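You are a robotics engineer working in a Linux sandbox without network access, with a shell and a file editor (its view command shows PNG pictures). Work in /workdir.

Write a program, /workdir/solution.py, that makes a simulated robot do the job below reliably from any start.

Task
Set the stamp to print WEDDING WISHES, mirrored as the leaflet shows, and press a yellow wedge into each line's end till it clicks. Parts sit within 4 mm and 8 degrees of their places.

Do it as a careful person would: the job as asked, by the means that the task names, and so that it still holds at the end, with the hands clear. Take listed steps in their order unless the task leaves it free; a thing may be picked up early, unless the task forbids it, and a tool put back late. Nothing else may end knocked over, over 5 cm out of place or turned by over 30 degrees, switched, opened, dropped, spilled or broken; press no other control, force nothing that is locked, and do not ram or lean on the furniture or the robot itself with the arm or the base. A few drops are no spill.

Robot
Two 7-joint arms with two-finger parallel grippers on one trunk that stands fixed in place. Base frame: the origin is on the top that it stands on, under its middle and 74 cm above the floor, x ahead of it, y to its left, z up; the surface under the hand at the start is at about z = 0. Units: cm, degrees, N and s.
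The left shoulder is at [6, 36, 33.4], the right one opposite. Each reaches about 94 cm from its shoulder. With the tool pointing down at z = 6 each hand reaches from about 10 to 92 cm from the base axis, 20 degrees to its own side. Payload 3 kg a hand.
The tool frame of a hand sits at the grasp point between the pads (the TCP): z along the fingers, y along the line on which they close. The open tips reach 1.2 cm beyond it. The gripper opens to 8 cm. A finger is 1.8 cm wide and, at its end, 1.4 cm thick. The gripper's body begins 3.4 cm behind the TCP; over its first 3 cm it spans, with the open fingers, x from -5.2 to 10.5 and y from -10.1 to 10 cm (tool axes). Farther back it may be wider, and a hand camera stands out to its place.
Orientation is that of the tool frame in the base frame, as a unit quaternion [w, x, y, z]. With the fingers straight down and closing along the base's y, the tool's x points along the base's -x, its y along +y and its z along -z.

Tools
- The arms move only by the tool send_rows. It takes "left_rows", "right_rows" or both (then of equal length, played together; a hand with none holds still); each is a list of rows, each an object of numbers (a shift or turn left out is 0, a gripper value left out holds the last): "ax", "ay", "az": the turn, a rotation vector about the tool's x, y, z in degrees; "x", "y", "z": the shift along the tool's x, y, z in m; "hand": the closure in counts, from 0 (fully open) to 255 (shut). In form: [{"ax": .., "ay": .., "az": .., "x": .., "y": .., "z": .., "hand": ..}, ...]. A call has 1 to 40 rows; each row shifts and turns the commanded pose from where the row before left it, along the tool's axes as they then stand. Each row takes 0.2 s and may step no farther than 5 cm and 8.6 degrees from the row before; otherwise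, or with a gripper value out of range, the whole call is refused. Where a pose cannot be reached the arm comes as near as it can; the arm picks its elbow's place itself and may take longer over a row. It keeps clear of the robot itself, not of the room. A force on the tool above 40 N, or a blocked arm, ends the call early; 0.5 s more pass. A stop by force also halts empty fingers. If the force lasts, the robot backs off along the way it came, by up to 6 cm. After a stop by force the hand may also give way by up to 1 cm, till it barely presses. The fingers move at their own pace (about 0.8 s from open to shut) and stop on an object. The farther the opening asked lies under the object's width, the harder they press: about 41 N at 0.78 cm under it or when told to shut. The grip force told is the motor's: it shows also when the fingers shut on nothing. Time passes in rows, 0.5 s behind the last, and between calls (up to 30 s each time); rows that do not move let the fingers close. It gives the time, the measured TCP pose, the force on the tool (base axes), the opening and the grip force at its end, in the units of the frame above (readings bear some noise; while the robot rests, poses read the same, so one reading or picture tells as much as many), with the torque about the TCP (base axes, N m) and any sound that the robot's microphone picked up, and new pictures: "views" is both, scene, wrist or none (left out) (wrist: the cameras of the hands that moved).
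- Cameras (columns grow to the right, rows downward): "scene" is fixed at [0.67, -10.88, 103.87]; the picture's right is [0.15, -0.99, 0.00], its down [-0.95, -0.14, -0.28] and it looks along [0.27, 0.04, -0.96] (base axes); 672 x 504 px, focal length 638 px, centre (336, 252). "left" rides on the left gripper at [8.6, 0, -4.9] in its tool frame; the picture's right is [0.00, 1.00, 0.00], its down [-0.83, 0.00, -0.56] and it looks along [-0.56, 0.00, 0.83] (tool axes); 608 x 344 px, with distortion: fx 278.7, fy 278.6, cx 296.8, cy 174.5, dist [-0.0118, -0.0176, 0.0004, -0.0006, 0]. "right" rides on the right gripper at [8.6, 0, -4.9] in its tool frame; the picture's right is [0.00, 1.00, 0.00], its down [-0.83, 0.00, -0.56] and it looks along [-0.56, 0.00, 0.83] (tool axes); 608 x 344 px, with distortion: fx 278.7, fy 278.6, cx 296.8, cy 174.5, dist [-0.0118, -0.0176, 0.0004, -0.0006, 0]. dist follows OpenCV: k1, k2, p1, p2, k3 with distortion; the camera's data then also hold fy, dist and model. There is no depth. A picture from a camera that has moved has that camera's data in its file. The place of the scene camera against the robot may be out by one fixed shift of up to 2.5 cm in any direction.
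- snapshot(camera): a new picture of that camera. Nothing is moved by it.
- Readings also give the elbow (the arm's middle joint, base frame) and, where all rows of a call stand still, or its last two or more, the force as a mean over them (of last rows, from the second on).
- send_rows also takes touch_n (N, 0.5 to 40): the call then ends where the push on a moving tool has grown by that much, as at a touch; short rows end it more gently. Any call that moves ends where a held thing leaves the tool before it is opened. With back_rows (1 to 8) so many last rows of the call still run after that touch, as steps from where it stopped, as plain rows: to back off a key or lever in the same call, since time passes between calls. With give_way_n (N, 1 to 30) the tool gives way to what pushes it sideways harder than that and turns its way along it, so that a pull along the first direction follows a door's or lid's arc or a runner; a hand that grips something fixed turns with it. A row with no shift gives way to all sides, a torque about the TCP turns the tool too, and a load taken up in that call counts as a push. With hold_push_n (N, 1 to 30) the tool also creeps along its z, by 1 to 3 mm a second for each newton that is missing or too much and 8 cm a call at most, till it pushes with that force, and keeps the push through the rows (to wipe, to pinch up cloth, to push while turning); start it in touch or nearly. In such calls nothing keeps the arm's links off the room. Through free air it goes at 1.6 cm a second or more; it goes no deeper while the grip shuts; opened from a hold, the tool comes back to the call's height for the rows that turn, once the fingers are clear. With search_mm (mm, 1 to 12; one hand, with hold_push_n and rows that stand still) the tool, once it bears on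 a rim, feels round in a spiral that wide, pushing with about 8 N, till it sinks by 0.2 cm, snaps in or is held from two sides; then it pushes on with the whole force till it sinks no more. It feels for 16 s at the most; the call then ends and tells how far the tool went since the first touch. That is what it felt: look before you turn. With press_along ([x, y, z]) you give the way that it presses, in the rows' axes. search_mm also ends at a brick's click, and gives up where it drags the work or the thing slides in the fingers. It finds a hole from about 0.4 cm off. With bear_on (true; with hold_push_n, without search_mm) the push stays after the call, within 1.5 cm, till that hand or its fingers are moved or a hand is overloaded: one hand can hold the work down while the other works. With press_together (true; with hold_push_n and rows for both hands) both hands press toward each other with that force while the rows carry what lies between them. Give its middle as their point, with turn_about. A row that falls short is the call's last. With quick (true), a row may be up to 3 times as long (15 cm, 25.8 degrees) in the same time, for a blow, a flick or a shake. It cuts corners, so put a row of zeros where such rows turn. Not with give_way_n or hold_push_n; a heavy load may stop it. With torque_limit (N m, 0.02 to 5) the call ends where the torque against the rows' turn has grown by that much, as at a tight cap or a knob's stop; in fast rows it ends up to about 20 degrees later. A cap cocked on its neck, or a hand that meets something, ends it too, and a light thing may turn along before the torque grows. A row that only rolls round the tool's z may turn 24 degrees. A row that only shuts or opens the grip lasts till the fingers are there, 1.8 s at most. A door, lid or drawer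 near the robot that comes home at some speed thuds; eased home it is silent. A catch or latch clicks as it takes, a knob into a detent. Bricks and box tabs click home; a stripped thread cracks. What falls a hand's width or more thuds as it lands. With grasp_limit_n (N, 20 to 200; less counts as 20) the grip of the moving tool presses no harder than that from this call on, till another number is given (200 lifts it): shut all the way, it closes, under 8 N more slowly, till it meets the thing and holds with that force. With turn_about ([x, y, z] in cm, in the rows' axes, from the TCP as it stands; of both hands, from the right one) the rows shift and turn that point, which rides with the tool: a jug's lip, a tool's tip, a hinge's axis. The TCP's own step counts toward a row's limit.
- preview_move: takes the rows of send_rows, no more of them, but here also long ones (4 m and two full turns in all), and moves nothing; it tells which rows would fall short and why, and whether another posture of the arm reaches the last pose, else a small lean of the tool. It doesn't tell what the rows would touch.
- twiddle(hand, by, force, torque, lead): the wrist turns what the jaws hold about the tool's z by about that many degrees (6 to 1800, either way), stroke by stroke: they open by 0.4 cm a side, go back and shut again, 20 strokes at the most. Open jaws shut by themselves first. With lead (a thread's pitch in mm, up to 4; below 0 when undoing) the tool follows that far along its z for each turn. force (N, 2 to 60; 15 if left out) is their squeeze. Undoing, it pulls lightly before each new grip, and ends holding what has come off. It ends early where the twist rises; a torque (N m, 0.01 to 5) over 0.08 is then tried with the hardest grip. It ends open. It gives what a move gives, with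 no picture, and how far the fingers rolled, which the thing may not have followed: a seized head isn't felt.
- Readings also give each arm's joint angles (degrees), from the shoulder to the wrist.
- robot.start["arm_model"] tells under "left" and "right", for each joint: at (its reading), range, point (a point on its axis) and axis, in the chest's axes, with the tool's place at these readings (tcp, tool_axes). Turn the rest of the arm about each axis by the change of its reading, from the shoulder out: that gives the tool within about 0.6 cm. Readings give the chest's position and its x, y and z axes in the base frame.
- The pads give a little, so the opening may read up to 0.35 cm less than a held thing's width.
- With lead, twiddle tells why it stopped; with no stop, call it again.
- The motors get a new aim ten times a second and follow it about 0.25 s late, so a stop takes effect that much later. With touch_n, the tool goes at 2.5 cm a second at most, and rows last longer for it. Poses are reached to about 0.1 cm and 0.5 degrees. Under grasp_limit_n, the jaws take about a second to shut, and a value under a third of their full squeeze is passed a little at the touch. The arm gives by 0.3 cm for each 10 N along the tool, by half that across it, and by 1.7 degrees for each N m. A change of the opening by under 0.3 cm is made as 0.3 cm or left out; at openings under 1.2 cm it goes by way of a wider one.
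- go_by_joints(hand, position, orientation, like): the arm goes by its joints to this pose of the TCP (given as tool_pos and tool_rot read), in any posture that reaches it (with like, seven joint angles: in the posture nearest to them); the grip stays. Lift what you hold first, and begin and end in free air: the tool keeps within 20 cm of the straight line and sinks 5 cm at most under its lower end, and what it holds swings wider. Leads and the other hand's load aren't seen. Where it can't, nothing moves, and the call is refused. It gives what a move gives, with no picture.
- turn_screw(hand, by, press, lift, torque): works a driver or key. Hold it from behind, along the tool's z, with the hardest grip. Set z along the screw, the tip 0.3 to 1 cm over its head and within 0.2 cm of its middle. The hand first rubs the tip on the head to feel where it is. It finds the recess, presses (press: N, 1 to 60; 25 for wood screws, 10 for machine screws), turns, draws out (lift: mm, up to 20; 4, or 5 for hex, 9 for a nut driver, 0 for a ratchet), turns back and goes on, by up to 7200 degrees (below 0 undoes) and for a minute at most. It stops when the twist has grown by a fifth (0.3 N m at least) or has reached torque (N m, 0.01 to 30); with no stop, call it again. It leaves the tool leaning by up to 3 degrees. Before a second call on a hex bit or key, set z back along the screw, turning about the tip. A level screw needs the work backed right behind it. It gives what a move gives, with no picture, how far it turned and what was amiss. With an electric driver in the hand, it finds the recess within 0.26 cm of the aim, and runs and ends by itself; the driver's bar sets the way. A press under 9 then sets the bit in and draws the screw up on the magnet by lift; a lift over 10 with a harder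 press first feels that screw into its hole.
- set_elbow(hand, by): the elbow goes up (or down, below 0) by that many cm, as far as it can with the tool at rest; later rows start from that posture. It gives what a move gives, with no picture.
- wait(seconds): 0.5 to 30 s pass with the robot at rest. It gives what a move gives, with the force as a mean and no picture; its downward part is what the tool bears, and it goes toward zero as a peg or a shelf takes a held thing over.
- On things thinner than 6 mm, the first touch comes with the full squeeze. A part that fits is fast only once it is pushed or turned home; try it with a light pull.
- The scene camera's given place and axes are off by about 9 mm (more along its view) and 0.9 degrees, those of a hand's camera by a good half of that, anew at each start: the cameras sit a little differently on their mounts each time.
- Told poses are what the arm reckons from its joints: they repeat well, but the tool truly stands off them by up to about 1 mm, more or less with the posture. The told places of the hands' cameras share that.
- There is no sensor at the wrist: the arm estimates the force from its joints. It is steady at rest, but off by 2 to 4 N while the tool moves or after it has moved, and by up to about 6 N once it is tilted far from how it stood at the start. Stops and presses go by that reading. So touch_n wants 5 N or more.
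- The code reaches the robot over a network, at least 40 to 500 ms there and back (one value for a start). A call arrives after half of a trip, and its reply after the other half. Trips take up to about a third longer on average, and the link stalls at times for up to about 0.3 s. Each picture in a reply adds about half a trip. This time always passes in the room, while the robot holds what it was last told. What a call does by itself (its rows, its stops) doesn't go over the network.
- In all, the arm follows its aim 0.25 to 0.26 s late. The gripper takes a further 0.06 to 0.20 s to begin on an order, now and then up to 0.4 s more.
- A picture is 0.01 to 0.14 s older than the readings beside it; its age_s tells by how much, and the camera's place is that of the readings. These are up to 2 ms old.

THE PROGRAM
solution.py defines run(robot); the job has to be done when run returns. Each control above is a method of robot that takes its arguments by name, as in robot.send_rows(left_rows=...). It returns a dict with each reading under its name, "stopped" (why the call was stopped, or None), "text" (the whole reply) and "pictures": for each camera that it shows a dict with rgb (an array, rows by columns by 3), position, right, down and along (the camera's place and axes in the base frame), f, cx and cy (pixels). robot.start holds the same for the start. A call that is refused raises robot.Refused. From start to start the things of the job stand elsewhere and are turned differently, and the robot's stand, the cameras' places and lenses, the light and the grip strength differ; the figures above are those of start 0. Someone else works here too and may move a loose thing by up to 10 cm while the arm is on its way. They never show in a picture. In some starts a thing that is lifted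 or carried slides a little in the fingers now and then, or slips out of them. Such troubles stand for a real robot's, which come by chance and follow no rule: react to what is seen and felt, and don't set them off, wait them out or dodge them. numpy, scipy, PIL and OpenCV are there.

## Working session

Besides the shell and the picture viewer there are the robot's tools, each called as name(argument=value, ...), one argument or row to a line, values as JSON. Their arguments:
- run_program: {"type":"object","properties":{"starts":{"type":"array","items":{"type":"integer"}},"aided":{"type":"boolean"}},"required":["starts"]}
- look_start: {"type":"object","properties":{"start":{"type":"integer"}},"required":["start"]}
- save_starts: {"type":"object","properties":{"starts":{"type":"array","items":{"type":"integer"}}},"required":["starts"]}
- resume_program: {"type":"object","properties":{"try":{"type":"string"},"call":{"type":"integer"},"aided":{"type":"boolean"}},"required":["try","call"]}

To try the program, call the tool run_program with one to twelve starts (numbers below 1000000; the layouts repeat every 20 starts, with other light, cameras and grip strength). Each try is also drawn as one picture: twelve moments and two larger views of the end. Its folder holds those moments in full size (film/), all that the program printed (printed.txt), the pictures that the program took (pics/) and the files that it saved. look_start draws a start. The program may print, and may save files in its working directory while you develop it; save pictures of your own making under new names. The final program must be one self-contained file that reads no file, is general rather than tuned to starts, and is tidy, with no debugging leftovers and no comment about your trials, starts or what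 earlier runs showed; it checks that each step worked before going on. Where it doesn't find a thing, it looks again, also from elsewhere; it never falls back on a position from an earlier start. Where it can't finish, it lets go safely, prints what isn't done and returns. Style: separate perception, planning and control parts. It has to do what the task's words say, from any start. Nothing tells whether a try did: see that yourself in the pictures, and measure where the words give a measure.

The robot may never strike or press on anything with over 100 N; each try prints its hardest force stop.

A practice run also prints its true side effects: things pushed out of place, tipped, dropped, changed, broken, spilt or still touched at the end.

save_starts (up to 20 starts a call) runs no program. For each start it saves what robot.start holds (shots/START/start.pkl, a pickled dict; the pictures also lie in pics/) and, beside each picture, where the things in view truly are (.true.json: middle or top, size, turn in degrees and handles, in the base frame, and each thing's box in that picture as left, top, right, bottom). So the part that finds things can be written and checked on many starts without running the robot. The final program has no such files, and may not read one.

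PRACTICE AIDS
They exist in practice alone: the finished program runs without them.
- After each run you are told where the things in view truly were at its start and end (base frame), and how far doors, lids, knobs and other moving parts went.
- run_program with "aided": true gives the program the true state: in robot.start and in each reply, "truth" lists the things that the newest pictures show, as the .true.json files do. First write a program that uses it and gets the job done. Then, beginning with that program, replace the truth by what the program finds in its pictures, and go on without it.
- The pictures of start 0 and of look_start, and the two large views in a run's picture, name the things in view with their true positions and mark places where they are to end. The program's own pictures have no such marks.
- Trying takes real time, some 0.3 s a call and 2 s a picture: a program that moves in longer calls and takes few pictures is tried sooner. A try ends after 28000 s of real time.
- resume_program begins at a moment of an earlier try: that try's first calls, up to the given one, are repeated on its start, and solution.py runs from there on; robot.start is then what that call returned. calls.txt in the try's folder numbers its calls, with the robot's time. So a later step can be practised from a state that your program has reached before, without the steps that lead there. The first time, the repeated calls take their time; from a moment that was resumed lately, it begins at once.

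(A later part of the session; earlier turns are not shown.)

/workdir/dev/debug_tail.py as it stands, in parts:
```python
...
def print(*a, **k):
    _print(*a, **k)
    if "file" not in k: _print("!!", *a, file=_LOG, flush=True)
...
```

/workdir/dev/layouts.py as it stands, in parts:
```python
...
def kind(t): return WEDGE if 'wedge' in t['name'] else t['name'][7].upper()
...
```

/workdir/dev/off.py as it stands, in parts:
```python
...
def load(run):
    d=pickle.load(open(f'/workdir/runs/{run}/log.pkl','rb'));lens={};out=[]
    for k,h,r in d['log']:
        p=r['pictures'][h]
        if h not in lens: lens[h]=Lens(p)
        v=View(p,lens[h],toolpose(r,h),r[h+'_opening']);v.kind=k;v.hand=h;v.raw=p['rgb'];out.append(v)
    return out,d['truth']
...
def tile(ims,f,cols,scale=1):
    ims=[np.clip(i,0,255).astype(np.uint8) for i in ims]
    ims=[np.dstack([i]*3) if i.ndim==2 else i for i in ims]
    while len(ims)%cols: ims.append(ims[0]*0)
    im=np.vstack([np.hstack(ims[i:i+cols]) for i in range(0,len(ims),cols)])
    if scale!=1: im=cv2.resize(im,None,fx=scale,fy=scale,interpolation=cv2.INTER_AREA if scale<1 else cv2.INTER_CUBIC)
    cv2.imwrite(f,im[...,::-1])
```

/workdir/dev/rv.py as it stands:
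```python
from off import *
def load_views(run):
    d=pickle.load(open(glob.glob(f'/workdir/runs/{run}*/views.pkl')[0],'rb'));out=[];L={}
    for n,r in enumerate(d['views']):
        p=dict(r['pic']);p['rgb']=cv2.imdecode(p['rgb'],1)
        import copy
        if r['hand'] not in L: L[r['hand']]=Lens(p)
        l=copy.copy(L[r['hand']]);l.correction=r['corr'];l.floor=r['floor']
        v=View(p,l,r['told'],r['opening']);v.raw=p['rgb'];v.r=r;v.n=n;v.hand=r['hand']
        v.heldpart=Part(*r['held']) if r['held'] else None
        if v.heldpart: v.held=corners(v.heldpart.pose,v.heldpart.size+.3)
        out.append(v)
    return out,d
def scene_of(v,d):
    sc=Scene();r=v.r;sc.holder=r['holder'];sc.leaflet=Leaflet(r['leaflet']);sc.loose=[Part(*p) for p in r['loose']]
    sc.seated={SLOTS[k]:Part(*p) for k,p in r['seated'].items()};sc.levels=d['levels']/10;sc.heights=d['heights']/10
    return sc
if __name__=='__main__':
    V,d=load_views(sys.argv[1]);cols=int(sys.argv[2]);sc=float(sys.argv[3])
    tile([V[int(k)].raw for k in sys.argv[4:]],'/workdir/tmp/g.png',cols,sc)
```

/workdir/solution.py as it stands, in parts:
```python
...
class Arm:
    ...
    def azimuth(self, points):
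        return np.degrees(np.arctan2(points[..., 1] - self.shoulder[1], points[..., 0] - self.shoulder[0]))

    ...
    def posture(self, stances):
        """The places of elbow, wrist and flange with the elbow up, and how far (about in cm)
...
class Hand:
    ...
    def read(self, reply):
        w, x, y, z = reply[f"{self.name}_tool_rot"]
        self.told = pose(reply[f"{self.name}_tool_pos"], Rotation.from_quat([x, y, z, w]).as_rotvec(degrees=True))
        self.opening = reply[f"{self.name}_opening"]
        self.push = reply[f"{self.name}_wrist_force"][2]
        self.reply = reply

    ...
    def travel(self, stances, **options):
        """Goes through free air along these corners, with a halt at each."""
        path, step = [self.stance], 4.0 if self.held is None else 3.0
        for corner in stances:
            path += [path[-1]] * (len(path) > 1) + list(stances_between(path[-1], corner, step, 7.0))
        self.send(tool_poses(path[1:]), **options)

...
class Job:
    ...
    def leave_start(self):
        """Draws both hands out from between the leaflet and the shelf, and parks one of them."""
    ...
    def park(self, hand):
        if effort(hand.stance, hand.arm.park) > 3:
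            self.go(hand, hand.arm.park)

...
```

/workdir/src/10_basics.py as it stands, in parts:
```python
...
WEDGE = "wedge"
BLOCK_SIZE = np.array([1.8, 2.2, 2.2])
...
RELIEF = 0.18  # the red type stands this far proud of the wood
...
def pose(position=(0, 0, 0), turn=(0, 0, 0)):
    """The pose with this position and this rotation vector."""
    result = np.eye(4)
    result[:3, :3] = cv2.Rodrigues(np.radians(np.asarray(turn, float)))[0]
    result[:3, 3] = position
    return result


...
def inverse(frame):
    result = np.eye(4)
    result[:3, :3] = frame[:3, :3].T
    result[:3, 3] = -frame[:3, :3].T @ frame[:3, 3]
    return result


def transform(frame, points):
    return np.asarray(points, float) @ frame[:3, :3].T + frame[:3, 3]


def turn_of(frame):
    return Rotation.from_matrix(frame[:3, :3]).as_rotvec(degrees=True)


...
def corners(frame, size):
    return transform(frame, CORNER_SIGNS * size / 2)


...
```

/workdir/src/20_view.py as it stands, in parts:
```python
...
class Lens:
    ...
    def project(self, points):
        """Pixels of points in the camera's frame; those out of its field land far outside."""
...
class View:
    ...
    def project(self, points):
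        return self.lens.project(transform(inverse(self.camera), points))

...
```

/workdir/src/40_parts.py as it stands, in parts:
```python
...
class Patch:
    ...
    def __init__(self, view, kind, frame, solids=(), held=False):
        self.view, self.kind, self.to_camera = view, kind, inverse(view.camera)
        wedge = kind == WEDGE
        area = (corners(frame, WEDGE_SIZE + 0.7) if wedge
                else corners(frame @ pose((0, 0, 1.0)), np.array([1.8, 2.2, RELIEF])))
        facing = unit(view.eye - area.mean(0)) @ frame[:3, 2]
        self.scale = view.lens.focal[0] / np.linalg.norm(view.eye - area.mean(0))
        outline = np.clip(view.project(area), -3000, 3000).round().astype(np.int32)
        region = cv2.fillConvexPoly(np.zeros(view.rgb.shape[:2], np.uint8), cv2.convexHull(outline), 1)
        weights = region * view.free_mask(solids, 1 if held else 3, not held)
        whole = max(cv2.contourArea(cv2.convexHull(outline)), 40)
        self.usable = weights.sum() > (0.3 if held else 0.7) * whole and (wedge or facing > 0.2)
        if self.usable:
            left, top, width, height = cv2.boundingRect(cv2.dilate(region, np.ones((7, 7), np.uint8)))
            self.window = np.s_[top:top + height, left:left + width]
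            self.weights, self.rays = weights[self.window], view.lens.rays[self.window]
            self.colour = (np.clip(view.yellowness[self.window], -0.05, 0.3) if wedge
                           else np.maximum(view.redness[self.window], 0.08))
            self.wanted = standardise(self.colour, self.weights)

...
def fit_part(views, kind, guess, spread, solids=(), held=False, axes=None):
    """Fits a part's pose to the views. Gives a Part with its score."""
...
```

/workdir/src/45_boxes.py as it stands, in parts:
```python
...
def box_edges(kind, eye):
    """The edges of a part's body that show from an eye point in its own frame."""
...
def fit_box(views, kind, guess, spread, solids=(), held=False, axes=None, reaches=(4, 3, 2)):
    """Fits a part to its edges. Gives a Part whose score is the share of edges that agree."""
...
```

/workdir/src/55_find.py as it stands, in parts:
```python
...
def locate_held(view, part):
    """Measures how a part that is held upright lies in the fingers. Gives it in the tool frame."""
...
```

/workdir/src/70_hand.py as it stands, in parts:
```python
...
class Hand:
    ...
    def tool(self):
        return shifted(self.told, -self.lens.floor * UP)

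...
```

run_program(
  starts=[9],
)

```text
start 9: the program ran to its end; ended at 64 s after 21 calls; force stops 0; side effects: none; picture: runs/013_start9/film.png
truly, at the start (base frame, cm): type holder middle [27.3, -9.2, 1.4], turned -168.0 degrees; letter w block middle [27.3, -44.7, 1.5], turned -87.0 degrees; letter e block middle [36.7, 21.1, 1.5], turned 103.0 degrees; letter d block middle [34.2, -51.8, 1.5], turned -91.0 degrees; letter d block middle [24.9, 21.7, 1.5], turned -104.0 degrees; letter i block middle [28.1, 8.1, 1.5], turned 159.0 degrees; letter n block middle [34.5, -37.8, 1.5], turned -87.0 degrees; letter g block middle [43.0, 13.5, 1.5], turned -97.0 degrees; letter w block middle [42.2, -51.2, 1.5], turned 38.0 degrees; letter i block middle [23.3, 31.4, 1.1], turned -129.0 degrees; letter s block middle [27.2, -51.7, 1.5], turned -82.0 degrees; letter h block middle [34.3, -44.8, 1.5], turned -94.0 degrees; letter e block middle [19.7, 6.7, 1.1], turned -174.0 degrees; letter s block middle [35.9, 15.6, 1.5], turned 132.0 degrees; locking wedge middle [43.0, 6.5, 1.3], turned -90.0 degrees; locking wedge middle [27.5, -37.7, 1.3], turned -91.0 degrees
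truly, at the end (base frame, cm): type holder middle [27.3, -9.2, 1.4], turned -168.0 degrees; letter w block middle [27.3, -44.7, 1.5], turned -87.0 degrees; letter e block middle [36.7, 21.1, 1.5], turned 103.0 degrees; letter d block middle [34.2, -51.8, 1.5], turned -91.0 degrees; letter d block middle [24.9, 21.7, 1.5], turned -104.0 degrees; letter i block middle [28.1, 8.1, 1.5], turned 159.0 degrees; letter n block middle [34.5, -37.8, 1.5], turned -87.0 degrees; letter g block middle [43.0, 13.5, 1.5], turned -97.0 degrees; letter w block middle [42.2, -51.2, 1.5], turned 38.0 degrees; letter s block middle [27.2, -51.7, 1.5], turned -82.0 degrees; letter h block middle [34.3, -44.8, 1.5], turned -94.0 degrees; letter e block middle [19.7, 6.7, 1.1], turned -174.0 degrees; letter s block middle [35.9, 15.6, 1.5], turned 132.0 degrees; locking wedge middle [43.0, 6.5, 1.3], turned -90.0 degrees; locking wedge middle [27.5, -37.7, 1.3], turned -91.0 degrees; blue letter tray middle [36.0, 13.5, 0.6], turned -90.0 degrees
park 7.2 [29.9, 55.9, 38.0, 40.0, 0.1] [2.0, -55.0, -32.0, 150.0, -26.0, 81.0, 26.0] 19
up 11.1 [29.9, 55.9, 38.0, 40.0, -0.0] [-24.0, -47.0, -13.0, 152.0, -10.0, 75.0, 10.0] 7
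['time: 11.1', 'left hand out of reach, approached as far as the arm can: row 1', 'chest position: [-0.01, 0.0, 33.4]', 'chest axes: [[1.0, 0.0, 0.0], [0.0, 1.0, 0.0], [0.0, 0.0, 1.0]]'] None
work 17.6 [32.0, -7.9, 11.8, -160.3, 0.1] [52.0, 15.0, 7.0, 136.0, -4.0, 30.0, -98.0] 1
up 18.4 [32.0, -7.9, 11.8, -160.1, 0.4] [52.0, 15.0, 7.0, 136.0, -4.0, 30.0, -98.0] 1
park 26.4 [30.1, 56.0, 37.9, 39.8, -0.0] [-37.0, -45.0, -2.0, 152.0, -2.0, 74.0, 2.0] 1
up 27.3 [30.1, 56.0, 37.9, 39.6, -0.1] [-37.0, -46.0, -2.0, 152.0, -2.0, 74.0, 2.0] 1
work 31.9 [32.0, -8.0, 11.8, 10.0, 0.1] [-66.0, -25.0, 128.0, 133.0, 35.0, 36.0, 45.0] 11
up 33.2 [32.0, -8.0, 11.8, 9.9, 0.1] [-90.0, -17.0, 151.0, 135.0, 16.0, 31.0, 58.0] 5
park 37.8 [30.1, 56.0, 38.0, 39.8, -0.1] [-149.0, 76.0, 134.0, 147.0, -45.0, 100.0, 48.0] 36
up 39.0 [30.1, 55.9, 38.0, 39.8, -0.2] [-163.0, 64.0, 139.0, 149.0, -36.0, 88.0, 37.0] 27
work 44.1 [32.0, -8.0, 11.9, -90.3, 0.0] [-4.0, 32.0, 61.0, 132.0, -46.0, 40.0, 1.0] 15
up 45.7 [32.1, -8.0, 11.9, -90.3, -0.1] [32.0, 17.0, 27.0, 135.0, -15.0, 31.0, -20.0] 4
w 56.6 [30.0, 19.9, 19.9, 39.9, -0.2] [67.0, -43.0, -42.0, 172.0, -37.0, 49.0, 100.0] 14
t 58.6 [30.1, 19.9, 19.9, 74.9, -0.1] [47.0, -36.0, -17.0, 173.0, -15.0, 42.0, 119.0] 5
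['time: 58.6', "left joints allow a turn about the tool's z of: [360.0, -50.0]"] None ['right_joint angles', 'right_elbow', "left joints allow a turn about the tool's z of", 'chest position', 'chest axes', 'pictures']
t 60.7 [30.0, 19.9, 20.0, -250.2, 0.1] [2.0, -42.0, 41.0, 172.0, 36.0, 49.0, 119.0] 14
['time: 60.7', "left joints allow a turn about the tool's z of: [360.0, -20.0]"] None 
t 62.7 [30.1, 20.0, 20.0, -222.5, -0.0] [-32.0, -94.0, 74.0, 166.0, 76.0, 98.0, 119.0] 45
['time: 62.7', 'left hand out of reach, approached as far as the arm can: row 7 (row 7: joint 7 at its end (1 is at the shoulder); short by 0.0 cm and 5.0 degrees)', "left joints allow a turn about the tool's z of: [360.0, 0.0]"] None 
back 63.7 [30.1, 20.0, 20.0, -232.5, 0.1] [-30.0, -86.0, 72.0, 167.0, 72.0, 90.0, 110.0] 41
```

```bash
cd /workdir; cat src/[0-9]*.py > solution.py; cat >> solution.py <<'EOF'

def run(robot):
    job = Job(robot); job.leave_start(); L=open("log.txt","w")
    def st(tag, h):
        print(tag, h.reply["time"], np.round(h.stance,1).tolist(), np.round(h.reply[h.name+"_joint angles"]).astype(int).tolist(), round(np.linalg.norm(h.arm.posture(h.stance)[0]-h.reply[h.name+"_elbow"])), file=L, flush=True)
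    for h in job.hands.values(): job.park(h)
    h = [h for h in job.hands.values() if h.name=="left"][0]
    def fix(h):
        j=np.array(h.reply["left_joint angles"]); w=h.arm.posture(h.stance)[1]
        j[0]=-h.arm.azimuth(w); j[2]=0
        x,y,z,w=Rotation.from_matrix(h.told[:3,:3]).as_quat()
        h.read(robot.go_by_joints(hand="left", position=h.told[:3,3].tolist(), orientation=[w,x,y,z], like=j.tolist())); h.aim=h.tool; st("  fix", h)
    fix(h); print(h.reply["text"], file=L); fix(h)
    for rep in range(2):
      for goal in (np.array([32,-8,12,10,0.]), h.arm.park):
        for s in np.linspace(h.stance, goal, 7)[1:]:
            h.travel([s]); st("leg", h)
            if abs(h.reply["left_joint angles"][2])>25 and rep==0: fix(h)
    import pickle; pickle.dump(robot.start["arm_model"], open("model.pkl","wb"))
EOF
```

```text
(no output)
```

run_program(
  starts=[9],
)

```text
start 9: the program ran to its end; ended at 44 s after 33 calls; force stops 0; side effects: none; picture: runs/014_start9/film.png
truly, at the start (base frame, cm): type holder middle [27.3, -9.2, 1.4], turned -168.0 degrees; letter w block middle [27.3, -44.7, 1.5], turned -87.0 degrees; letter e block middle [36.7, 21.1, 1.5], turned 103.0 degrees; letter d block middle [34.2, -51.8, 1.5], turned -91.0 degrees; letter d block middle [24.9, 21.7, 1.5], turned -104.0 degrees; letter i block middle [28.1, 8.1, 1.5], turned 159.0 degrees; letter n block middle [34.5, -37.8, 1.5], turned -87.0 degrees; letter g block middle [43.0, 13.5, 1.5], turned -97.0 degrees; letter w block middle [42.2, -51.2, 1.5], turned 38.0 degrees; letter i block middle [23.3, 31.4, 1.1], turned -129.0 degrees; letter s block middle [27.2, -51.7, 1.5], turned -82.0 degrees; letter h block middle [34.3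, -44.8, 1.5], turned -94.0 degrees; letter e block middle [19.7, 6.7, 1.1], turned -174.0 degrees; letter s block middle [35.9, 15.6, 1.5], turned 132.0 degrees; locking wedge middle [43.0, 6.5, 1.3], turned -90.0 degrees; locking wedge middle [27.5, -37.7, 1.3], turned -91.0 degrees
truly, at the end (base frame, cm): type holder middle [27.3, -9.2, 1.4], turned -168.0 degrees; letter w block middle [27.3, -44.7, 1.5], turned -87.0 degrees; letter e block middle [36.7, 21.1, 1.5], turned 103.0 degrees; letter d block middle [34.2, -51.8, 1.5], turned -91.0 degrees; letter d block middle [24.9, 21.7, 1.5], turned -104.0 degrees; letter i block middle [28.1, 8.1, 1.5], turned 159.0 degrees; letter n block middle [34.5, -37.8, 1.5], turned -87.0 degrees; letter g block middle [43.0, 13.5, 1.5], turned -97.0 degrees; letter w block middle [42.2, -51.2, 1.5], turned 38.0 degrees; letter s block middle [27.2, -51.7, 1.5], turned -82.0 degrees; letter h block middle [34.3, -44.8, 1.5], turned -94.0 degrees; letter e block middle [19.7, 6.7, 1.1], turned -174.0 degrees; letter s block middle [35.9, 15.6, 1.5], turned 132.0 degrees; locking wedge middle [43.0, 6.5, 1.3], turned -90.0 degrees; locking wedge middle [27.5, -37.7, 1.3], turned -91.0 degrees; baby t-shirt middle [31.6, -73.6, 3.1], its own corners (two of the hem, then the upper outer ends) [[26.7, -76.2, 0.2], [30.3, -75.1, 0.2], [39.6, -78.7, 0.4], [27.9, -64.3, 0.1]], the middle of its top edge [39.9, -68.9, 0.8], 24% lying open
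```

```bash
cd /workdir; grep -v "^right_\|^chest\|^left_" runs/014_start9/log.txt | cut -c1-200; python3 -c "
import pickle;m=pickle.load(open('runs/014_start9/model.pkl','rb'));print(m['left'])" | cut -c1-1200
```

```text
  fix 10.7 [29.9, 56.0, 38.0, 39.9, -0.0] [-26, -47, -11, 152, -9, 74, 8] 6
time: 10.7
  fix 11.7 [29.9, 56.0, 38.0, 39.9, -0.2] [-34, -46, -5, 152, -4, 74, 4] 2
leg 12.9 [30.3, 45.3, 33.6, 35.2, 0.0] [-26, -57, 5, 164, 4, 73, 10] 3
leg 14.1 [30.6, 34.6, 29.3, 29.8, -0.1] [-13, -61, 17, 171, 15, 70, 20] 9
leg 15.4 [31.0, 23.9, 25.1, 25.1, -0.1] [-1, -52, 31, 170, 28, 60, 29] 14
  fix 16.7 [30.9, 23.9, 25.0, 25.1, -0.1] [14, -48, 14, 172, 12, 56, 42] 5
leg 17.9 [31.3, 13.4, 20.6, 19.8, -0.1] [20, -27, 25, 164, 16, 42, 50] 6
  fix 19.1 [31.3, 13.4, 20.6, 19.9, -0.0] [34, -25, 8, 165, 5, 40, 58] 2
leg 20.3 [31.6, 2.7, 16.3, 14.9, -0.3] [36, -4, 16, 152, 1, 32, 66] 1
leg 21.4 [31.9, -8.0, 11.8, 9.8, -0.2] [41, 16, 18, 135, -10, 31, 76] 3
leg 22.6 [31.5, 2.7, 16.1, 14.6, -0.1] [35, -4, 18, 153, 2, 31, 66] 1
leg 23.8 [31.3, 13.4, 20.6, 19.6, 0.1] [34, -25, 9, 165, 6, 40, 57] 2
leg 25.0 [30.9, 24.0, 25.0, 24.7, -0.1] [25, -46, 1, 172, 1, 55, 50] 0
leg 26.1 [30.6, 34.7, 29.4, 29.7, -0.1] [12, -60, -9, 171, -8, 68, 40] 5
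leg 27.3 [30.4, 45.4, 33.8, 35.0, -0.0] [1, -60, -19, 163, -17, 76, 31] 12
leg 28.5 [30.1, 56.0, 38.2, 39.8, 0.2] [-3, -52, -28, 150, -23, 80, 23] 16
  fix 29.9 [30.0, 55.9, 38.1, 39.7, 0.1] [-26, -46, -11, 151, -9, 75, 8] 6
leg 31.1 [30.4, 45.3, 33.8, 35.0, -0.1] [-19, -57, -2, 163, -2, 73, 16] 1
leg 32.2 [30.7, 34.6, 29.5, 30.0, 0.1] [-6, -59, 10, 170, 9, 69, 25] 5
leg 33.4 [31.1, 24.0, 25.2, 24.8, -0.0] [6, -49, 23, 171, 20, 58, 35] 9
leg 34.6 [31.4, 13.3, 20.9, 19.9, 0.0] [10, -30, 36, 164, 25, 44, 44] 9
leg 35.8 [31.8, 2.6, 16.6, 14.9, 0.0] [3, -6, 51, 152, 9, 32, 61] 3
leg 37.1 [32.1, -8.0, 12.2, 10.0, 0.1] [13, 21, 44, 134, -27, 33, 88] 8
leg 38.3 [31.8, 2.6, 16.8, 14.9, 0.3] [-1, -7, 55, 152, 12, 32, 58] 3
leg 39.7 [31.4, 13.3, 21.0, 19.9, 0.2] [8, -30, 38, 164, 28, 44, 42] 10
leg 40.8 [31.1, 24.1, 25.2, 25.1, 0.1] [3, -50, 25, 171, 23, 58, 33] 11
leg 42.0 [30.7, 34.7, 29.5, 29.7, 0.3] [-8, -60, 11, 170, 11, 69, 23] 6
leg 43.2 [30.4, 45.3, 33.8, 35.2, 0.1] [-21, -57, 0, 163, 0, 73, 14] 0
leg 44.4 [30.0, 56.0, 38.0, 40.1, 0.2] [-28, -46, -10, 151, -7, 75, 7] 5
{'at': [36.07, 19.59, 4.62, 98.21, -1.75, 62.27, 41.25], 'range': [[-164.0, 164.0], [-99.0, 99.0], [-164.0, 164.0], [6.0, 174.0], [-164.0, 164.0], [-33.0, 179.0], [-209.0, 119.0]], 'point': [[6.0, 36.0, 0.0], [6.0, 36.0, 0.0], [14.56, 29.76, 29.77], [20.44, 24.66, 27.02], [49.05, -0.08, 16.45], [49.05, -0.08, 16.45], [55.66, -5.88, 5.75]], 'axis': [[0.0, 0.0, -1.0], [0.5888, 0.8083, 0.0], [-0.271, 0.1974, -0.9421], [0.6482, 0.761, -0.027], [-0.6656, 0.5834, 0.4654], [0.6592, 0.752, 0.0001], [0.0, -0.0001, 1.0]], 'slides': [False, False, False, False, False, False, False], 'tcp': [55.67, -5.88, -4.25], 'tool_axes': [[-1.0, -0.0002, 0.0], [-0.0002, 1.0, 0.0001], [0.0, 0.0001, -1.0]]}
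```

```bash
cd /workdir; grep -c "preview_move" runs/01[12]*/log.txt; cd dev; cat > t33.py <<'EOF'
from rv import *
rows=[];ims=[]
for run in ('012_start4','012_start5','012_start19','012_start9'):
    V,d=load_views(run)
    for v in V:
        p=v.heldpart
        if p is None: continue
        sp=(0.2,.05,.08,.3,3,.3)
        g=v.tool@p.pose
        a=locate_held(v,p)
        b=fit_box([v],p.kind,g,(0.3,.05,.3,.3,3,.3),held=True,axes=v.tool,reaches=(6,4,2.5));bp=inverse(v.tool)@b.pose
        da=(a.pose-p.pose)[:3,3];db=(bp-p.pose)[:3,3]
        rows.append([da[0],da[2],a.score,db[0],db[2],b.score,turn_of(bp@inverse(p.pose))[1],p.kind==WEDGE])
        if abs(da[0])>.12 or abs(db[0])>.15 or b.score<.7: print(run,v.n,p.kind,np.round(rows[-1],2))
        if len(ims)<24 and v.n%2==0:
            im=cv2.resize(v.raw[200:344,237:357],None,fx=2,fy=2,interpolation=cv2.INTER_CUBIC)
            e=box_edges(p.kind,transform(inverse(b.pose),v.eye))
            for q in v.project(transform(b.pose,e.points)): cv2.circle(im,(int((q[0]-237+.5)*2),int((q[1]-200+.5)*2)),1,(0,255,0),-1)
            ims.append(im)
r=np.array(rows);print(len(r));print(r[r[:,-1]==0].mean(0).round(2),r[r[:,-1]==0].std(0).round(2));print(r[r[:,-1]==1].round(2))
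tile(ims[:15],'/workdir/tmp/g.png',5)
EOF
python3 t33.py
```

```text
runs/011_start4/log.txt:0
runs/012_start19/log.txt:4
runs/012_start4/log.txt:0
runs/012_start5/log.txt:0
runs/012_start9/log.txt:0
012_start4 19 W [ 0.07  0.01  0.99 -0.09  0.12  0.67  5.94  0.  ]
012_start4 27 D [-0.24  0.07  0.96 -0.   -0.1   0.68  1.24  0.  ]
012_start4 31 D [ 0.02 -0.07  0.97 -0.18  0.02  0.9  -0.27  0.  ]
012_start4 35 I [ 0.02 -0.    0.99 -0.17  0.19  0.78 -1.67  0.  ]
012_start4 38 N [ 0.13 -0.02  0.98  0.   -0.01  1.    4.38  0.  ]
012_start4 42 G [ 0.   -0.01  0.97 -0.2   0.07  0.9  -0.02  0.  ]
012_start4 46 W [ 0.02  0.02  0.97 -0.13  0.09  0.68  4.25  0.  ]
012_start4 61 E [ 0.1  -0.08  0.98 -0.18  0.1   0.83  1.17  0.  ]
012_start5 19 W [ 0.37  0.31  0.97 -0.03  0.05  0.38  1.95  0.  ]
012_start5 22 E [-0.02 -0.06  0.98 -0.22 -0.    0.76 -0.74  0.  ]
012_start5 25 D [ 0.12  0.06  0.97  0.09 -0.    0.63  4.92  0.  ]
012_start5 30 D [-0.13  0.05  0.95 -0.32  0.17  0.81  1.69  0.  ]
012_start5 33 I [-0.1  -0.01  0.99  0.17 -0.13  0.63  4.67  0.  ]
012_start5 36 N [-0.01 -0.01  0.98 -0.17  0.03  1.   -0.46  0.  ]
012_start5 40 G [-0.17  0.03  0.96 -0.36  0.08  0.76 -0.7   0.  ]
012_start5 44 W [-0.01  0.03  0.97 -0.27  0.16  0.63  4.08  0.  ]
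012_start5 47 S [-0.04  0.02  0.98 -0.33  0.22  0.67  1.63  0.  ]
012_start5 54 E [-0.05 -0.    0.98 -0.25  0.04  0.86  0.53  0.  ]
012_start5 57 S [-0.01  0.    0.97 -0.25  0.12  0.76  0.35  0.  ]
012_start5 60 wedge [-0.2   0.1   0.86 -0.29  0.17  0.86  1.44  1.  ]
012_start5 64 wedge [-0.41  0.29  0.83 -0.36  0.25  0.83 -1.14  1.  ]
012_start19 19 W [0.15 0.02 0.98 0.04 0.03 0.67 2.5  0.  ]
012_start19 24 E [ 0.29  0.09  0.98  0.07  0.15  0.76 -0.06  0.  ]
012_start19 33 D [-0.2   0.05  0.96 -0.25  0.09  0.86 -0.01  0.  ]
012_start19 40 N [-0.13  0.04  0.97 -0.07 -0.04  0.95 -0.88  0.  ]
012_start19 44 G [-0.26  0.23  0.91  0.04  0.04  0.81 -0.17  0.  ]
012_start19 48 W [ 0.19 -0.03  0.98 -0.1   0.12  0.62  0.14  0.  ]
012_start19 52 I [-0.28  0.01  0.96 -0.52  0.38  0.67  7.15  0.  ]
012_start19 56 S [ 0.13  0.02  0.98  0.02  0.11  0.96 -2.1   0.  ]
012_start19 60 H [ 0.15 -0.04  0.98  0.01 -0.02  1.    4.51  0.  ]
012_start19 67 wedge [-0.19  0.13  0.78 -0.34  0.22  0.74  0.48  1.  ]
012_start19 71 wedge [-0.13  0.1   0.79 -0.18  0.13  0.79  1.3   1.  ]
012_start19 75 wedge [-0.3   0.25  0.84 -0.33  0.27  0.84  1.24  1.  ]
012_start19 77 wedge [-0.13  0.06  0.79 -0.18  0.09  0.79  1.03  1.  ]
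012_start19 79 wedge [-0.1   0.07  0.79 -0.18  0.13  0.74  0.77  1.  ]
012_start19 81 wedge [-0.14  0.09  0.75 -0.15  0.1   0.75  0.64  1.  ]
012_start9 20 W [-0.26  0.25  0.93  0.05  0.04  0.87 -0.85  0.  ]
012_start9 38 I [ 0.18  0.03  0.98 -0.09  0.18  0.84  4.93  0.  ]
012_start9 42 N [ 0.07  0.04  0.95  0.19 -0.12  0.89  4.42  0.  ]
55
[ 0.01  0.03  0.97 -0.1   0.06  0.82  1.66  0.  ] [0.14 0.08 0.02 0.15 0.1  0.14 2.62 0.  ]
[[-0.02  0.05  0.86 -0.07  0.09  0.86  0.37  1.  ]
 [ 0.    0.03  0.83 -0.    0.03  0.83 -2.67  1.  ]
 [-0.2   0.1   0.86 -0.29  0.17  0.86  1.44  1.  ]
 [-0.41  0.29  0.83 -0.36  0.25  0.83 -1.14  1.  ]
 [-0.19  0.13  0.78 -0.34  0.22  0.74  0.48  1.  ]
 [ 0.02  0.02  0.89  0.01  0.03  0.89  2.16  1.  ]
 [-0.13  0.1   0.79 -0.18  0.13  0.79  1.3   1.  ]
 [-0.02  0.05  0.74 -0.04  0.06  0.74  1.85  1.  ]
 [-0.3   0.25  0.84 -0.33  0.27  0.84  1.24  1.  ]
 [-0.13  0.06  0.79 -0.18  0.09  0.79  1.03  1.  ]
 [-0.1   0.07  0.79 -0.18  0.13  0.74  0.77  1.  ]
 [-0.14  0.09  0.75 -0.15  0.1   0.75  0.64  1.  ]
 [-0.08  0.08  1.   -0.1   0.09  1.   -1.67  1.  ]]
```

View /workdir/tmp/g.png

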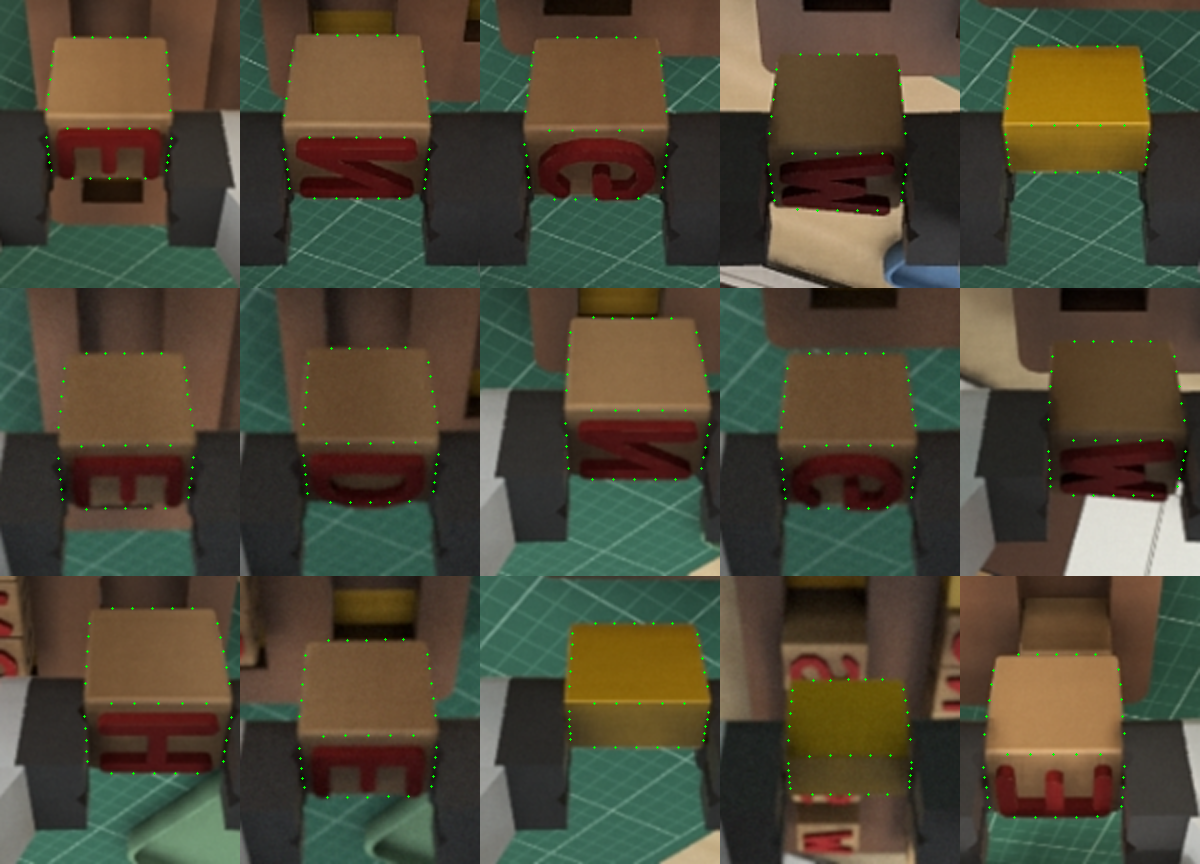

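```bash
cd /workdir/dev; cat > t34.py <<'EOF'
from rv import *
def true_held(v):
    p=v.heldpart;c=(v.told_tool@p.pose)[:3,3]
    T=[t for t in v.r['truth'] if ('wedge' in t['name'] if p.kind==WEDGE else t['name']==f'letter {p.kind.lower()} block')]
    if not T: return None,None
    t=min(T,key=lambda t:np.linalg.norm(t['centre']-c))
    return transform(inverse(v.told_tool),t['centre'])-p.pose[:3,3],t
if __name__=='__main__':
  for run in sys.argv[1:]:
    V,d=load_views(run);out=[]
    for v in V:
        if v.heldpart is None: continue
        e,t=true_held(v)
        out.append(f"{v.n}{v.hand[0]}{v.heldpart.kind[0]}"+("?" if e is None else f"({e[0]:.2f},{e[2]:.2f})"))
    print(run,' '.join(out))
  print(t)
EOF
python3 t34.py 012_start4 012_start5 012_start19 012_start9
```

```text
012_start4 19rW(0.04,0.11) 22rE(0.01,0.06) 27rD(-0.27,0.09) 31lD(-0.03,0.02) 35lI(0.03,0.02) 38lN(0.13,-0.01) 42lG(-0.09,0.04) 46lW(0.02,0.04) 49rI(0.05,0.11) 53lS(0.09,0.02) 57lH(0.11,-0.03) 61lE(0.08,-0.04) 64lw(0.14,0.07) 67lw(0.15,0.07)
012_start5 19lW(-0.02,0.36) 22rE(-0.05,0.11) 25lD(-0.05,-0.14) 30rD(0.06,0.12) 33rI(-0.09,0.13) 36lN(0.01,-0.09) 40rG(-0.07,0.14) 44lW(-0.20,-0.08) 47lS(-0.03,-0.11) 50lH(-0.05,-0.11) 54rE(-0.08,0.12) 57rS(0.08,0.17) 60lw(-0.02,-0.12) 64rw(-0.05,0.14)
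012_start19 19lW(0.10,0.08) 24lE(0.04,0.17) 28lD(0.05,0.06) 33lD(-0.02,0.04) 37rI(0.04,0.20) 40lN(0.05,0.03) 44lG(0.00,0.06) 48rW(-0.02,0.20) 52rI(-0.09,0.26) 56rS(0.04,0.26) 60rH(-0.01,0.22) 64rE(-0.09,0.28) 67lw(0.02,0.05) 69lw(-0.09,0.08) 71lw(-0.18,0.05) 73lw(-0.12,0.06) 75lw(-0.16,0.15) 77lw(-0.16,-0.00) 79lw(-0.08,0.07) 81lw(-0.16,0.03) 83rw(0.30,0.22)
012_start9 20lW(0.07,-0.03) 24lE(0.06,-0.02) 30lD(0.10,-0.06) 34lD(0.07,-0.02) 38lI(0.14,0.01) 42lN(0.12,-0.04)
{'name': 'letter n block', 'centre': [30.9, -10.4, 7.2], 'size': [1.8, 2.2, 2.2], 'yaw': 4.0, 'tilt': 0, 'foot_top_z': [6.1, 8.3]}
```

```bash
cd /workdir; python3 - <<'EOF'
import re
p='src/40_parts.py';s=open(p).read()
s=s.replace("""                else corners(frame @ pose((0, 0, 1.0)), np.array([1.8, 2.2, RELIEF])))""","""                else corners(frame @ pose((0, 0, BLOCK_SIZE[2] / 2 - RELIEF)), BLOCK_SIZE * [1, 1, 0]))""")
open(p,'w').write(s)
EOF
cd dev; cat > t35.py <<'EOF'
from t34 import *
rows=[]
for run in ('012_start4','012_start5','012_start19','012_start9'):
    V,d=load_views(run)
    for v in V:
        p=v.heldpart
        if p is None or p.kind==WEDGE: continue
        g=v.tool@p.pose
        ax=v.tool@pose(turn=(0,-52,0))  # z along the sight
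        out=[]
        for sp in ((0.3,.05,0,0,0,0),(0.3,.05,0.1,0,3,0)):
            fs=[fit_part([v],p.kind,ax@pose((x,0,0))@inverse(ax)@g,sp,held=True,axes=ax) for x in (0,.3,-.3)]
            f=max(fs,key=lambda f:f.score);e=ax[:3,:3].T@(f.pose-g)[:3,3]
            out+=[e[0],e[2],turn_of(inverse(v.tool)@f.pose@inverse(p.pose))[1],f.score]
        b=fit_box([v],p.kind,ax@pose((out[0],0,0))@inverse(ax)@g,(0.3,.05,0.1,0,3,0),held=True,axes=ax,reaches=(3,2.5,2));e=ax[:3,:3].T@(b.pose-g)[:3,3]
        out+=[e[0],e[2],turn_of(inverse(v.tool)@b.pose@inverse(p.pose))[1],b.score]
        rows.append(out)
        if abs(out[0])>.1 or out[7]-out[3]>.03: print(run,v.n,p.kind,np.round(out,2).tolist())
r=np.array(rows);print(r.mean(0).round(2),r.std(0).round(2),r.min(0).round(2),sep='\n')
EOF
python3 t35.py
```

```text
012_start5 19 W [0.45, 0.0, -0.0, 0.97, 0.46, 0.02, 2.05, 0.98, 0.39, 0.21, 1.18, 0.87]
012_start5 25 D [0.1, -0.0, -0.0, 0.96, 0.12, -0.09, 1.15, 0.96, 0.08, -0.06, 0.82, 0.52]
012_start19 24 E [0.21, -0.0, 0.0, 0.99, 0.22, -0.08, 0.69, 0.99, 0.18, -0.02, 0.28, 0.76]
012_start19 28 D [0.1, -0.0, 0.0, 0.98, 0.11, -0.06, 0.39, 0.98, 0.06, -0.02, -0.41, 0.71]
012_start19 52 I [-0.12, -0.0, -0.0, 0.96, -0.13, 0.06, -0.22, 0.96, -0.21, 0.04, -2.32, 0.94]
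012_start9 38 I [0.1, 0.0, 0.0, 0.98, 0.14, -0.11, 2.78, 0.98, 0.1, 0.13, 3.37, 0.71]
[ 0.02 -0.   -0.    0.97  0.04 -0.06  0.81  0.97 -0.    0.07  0.19  0.82]
[0.09 0.   0.   0.02 0.1  0.07 1.39 0.02 0.1  0.08 1.16 0.14]
[-0.12 -0.   -0.    0.91 -0.13 -0.21 -1.36  0.92 -0.21 -0.07 -2.32  0.47]
```

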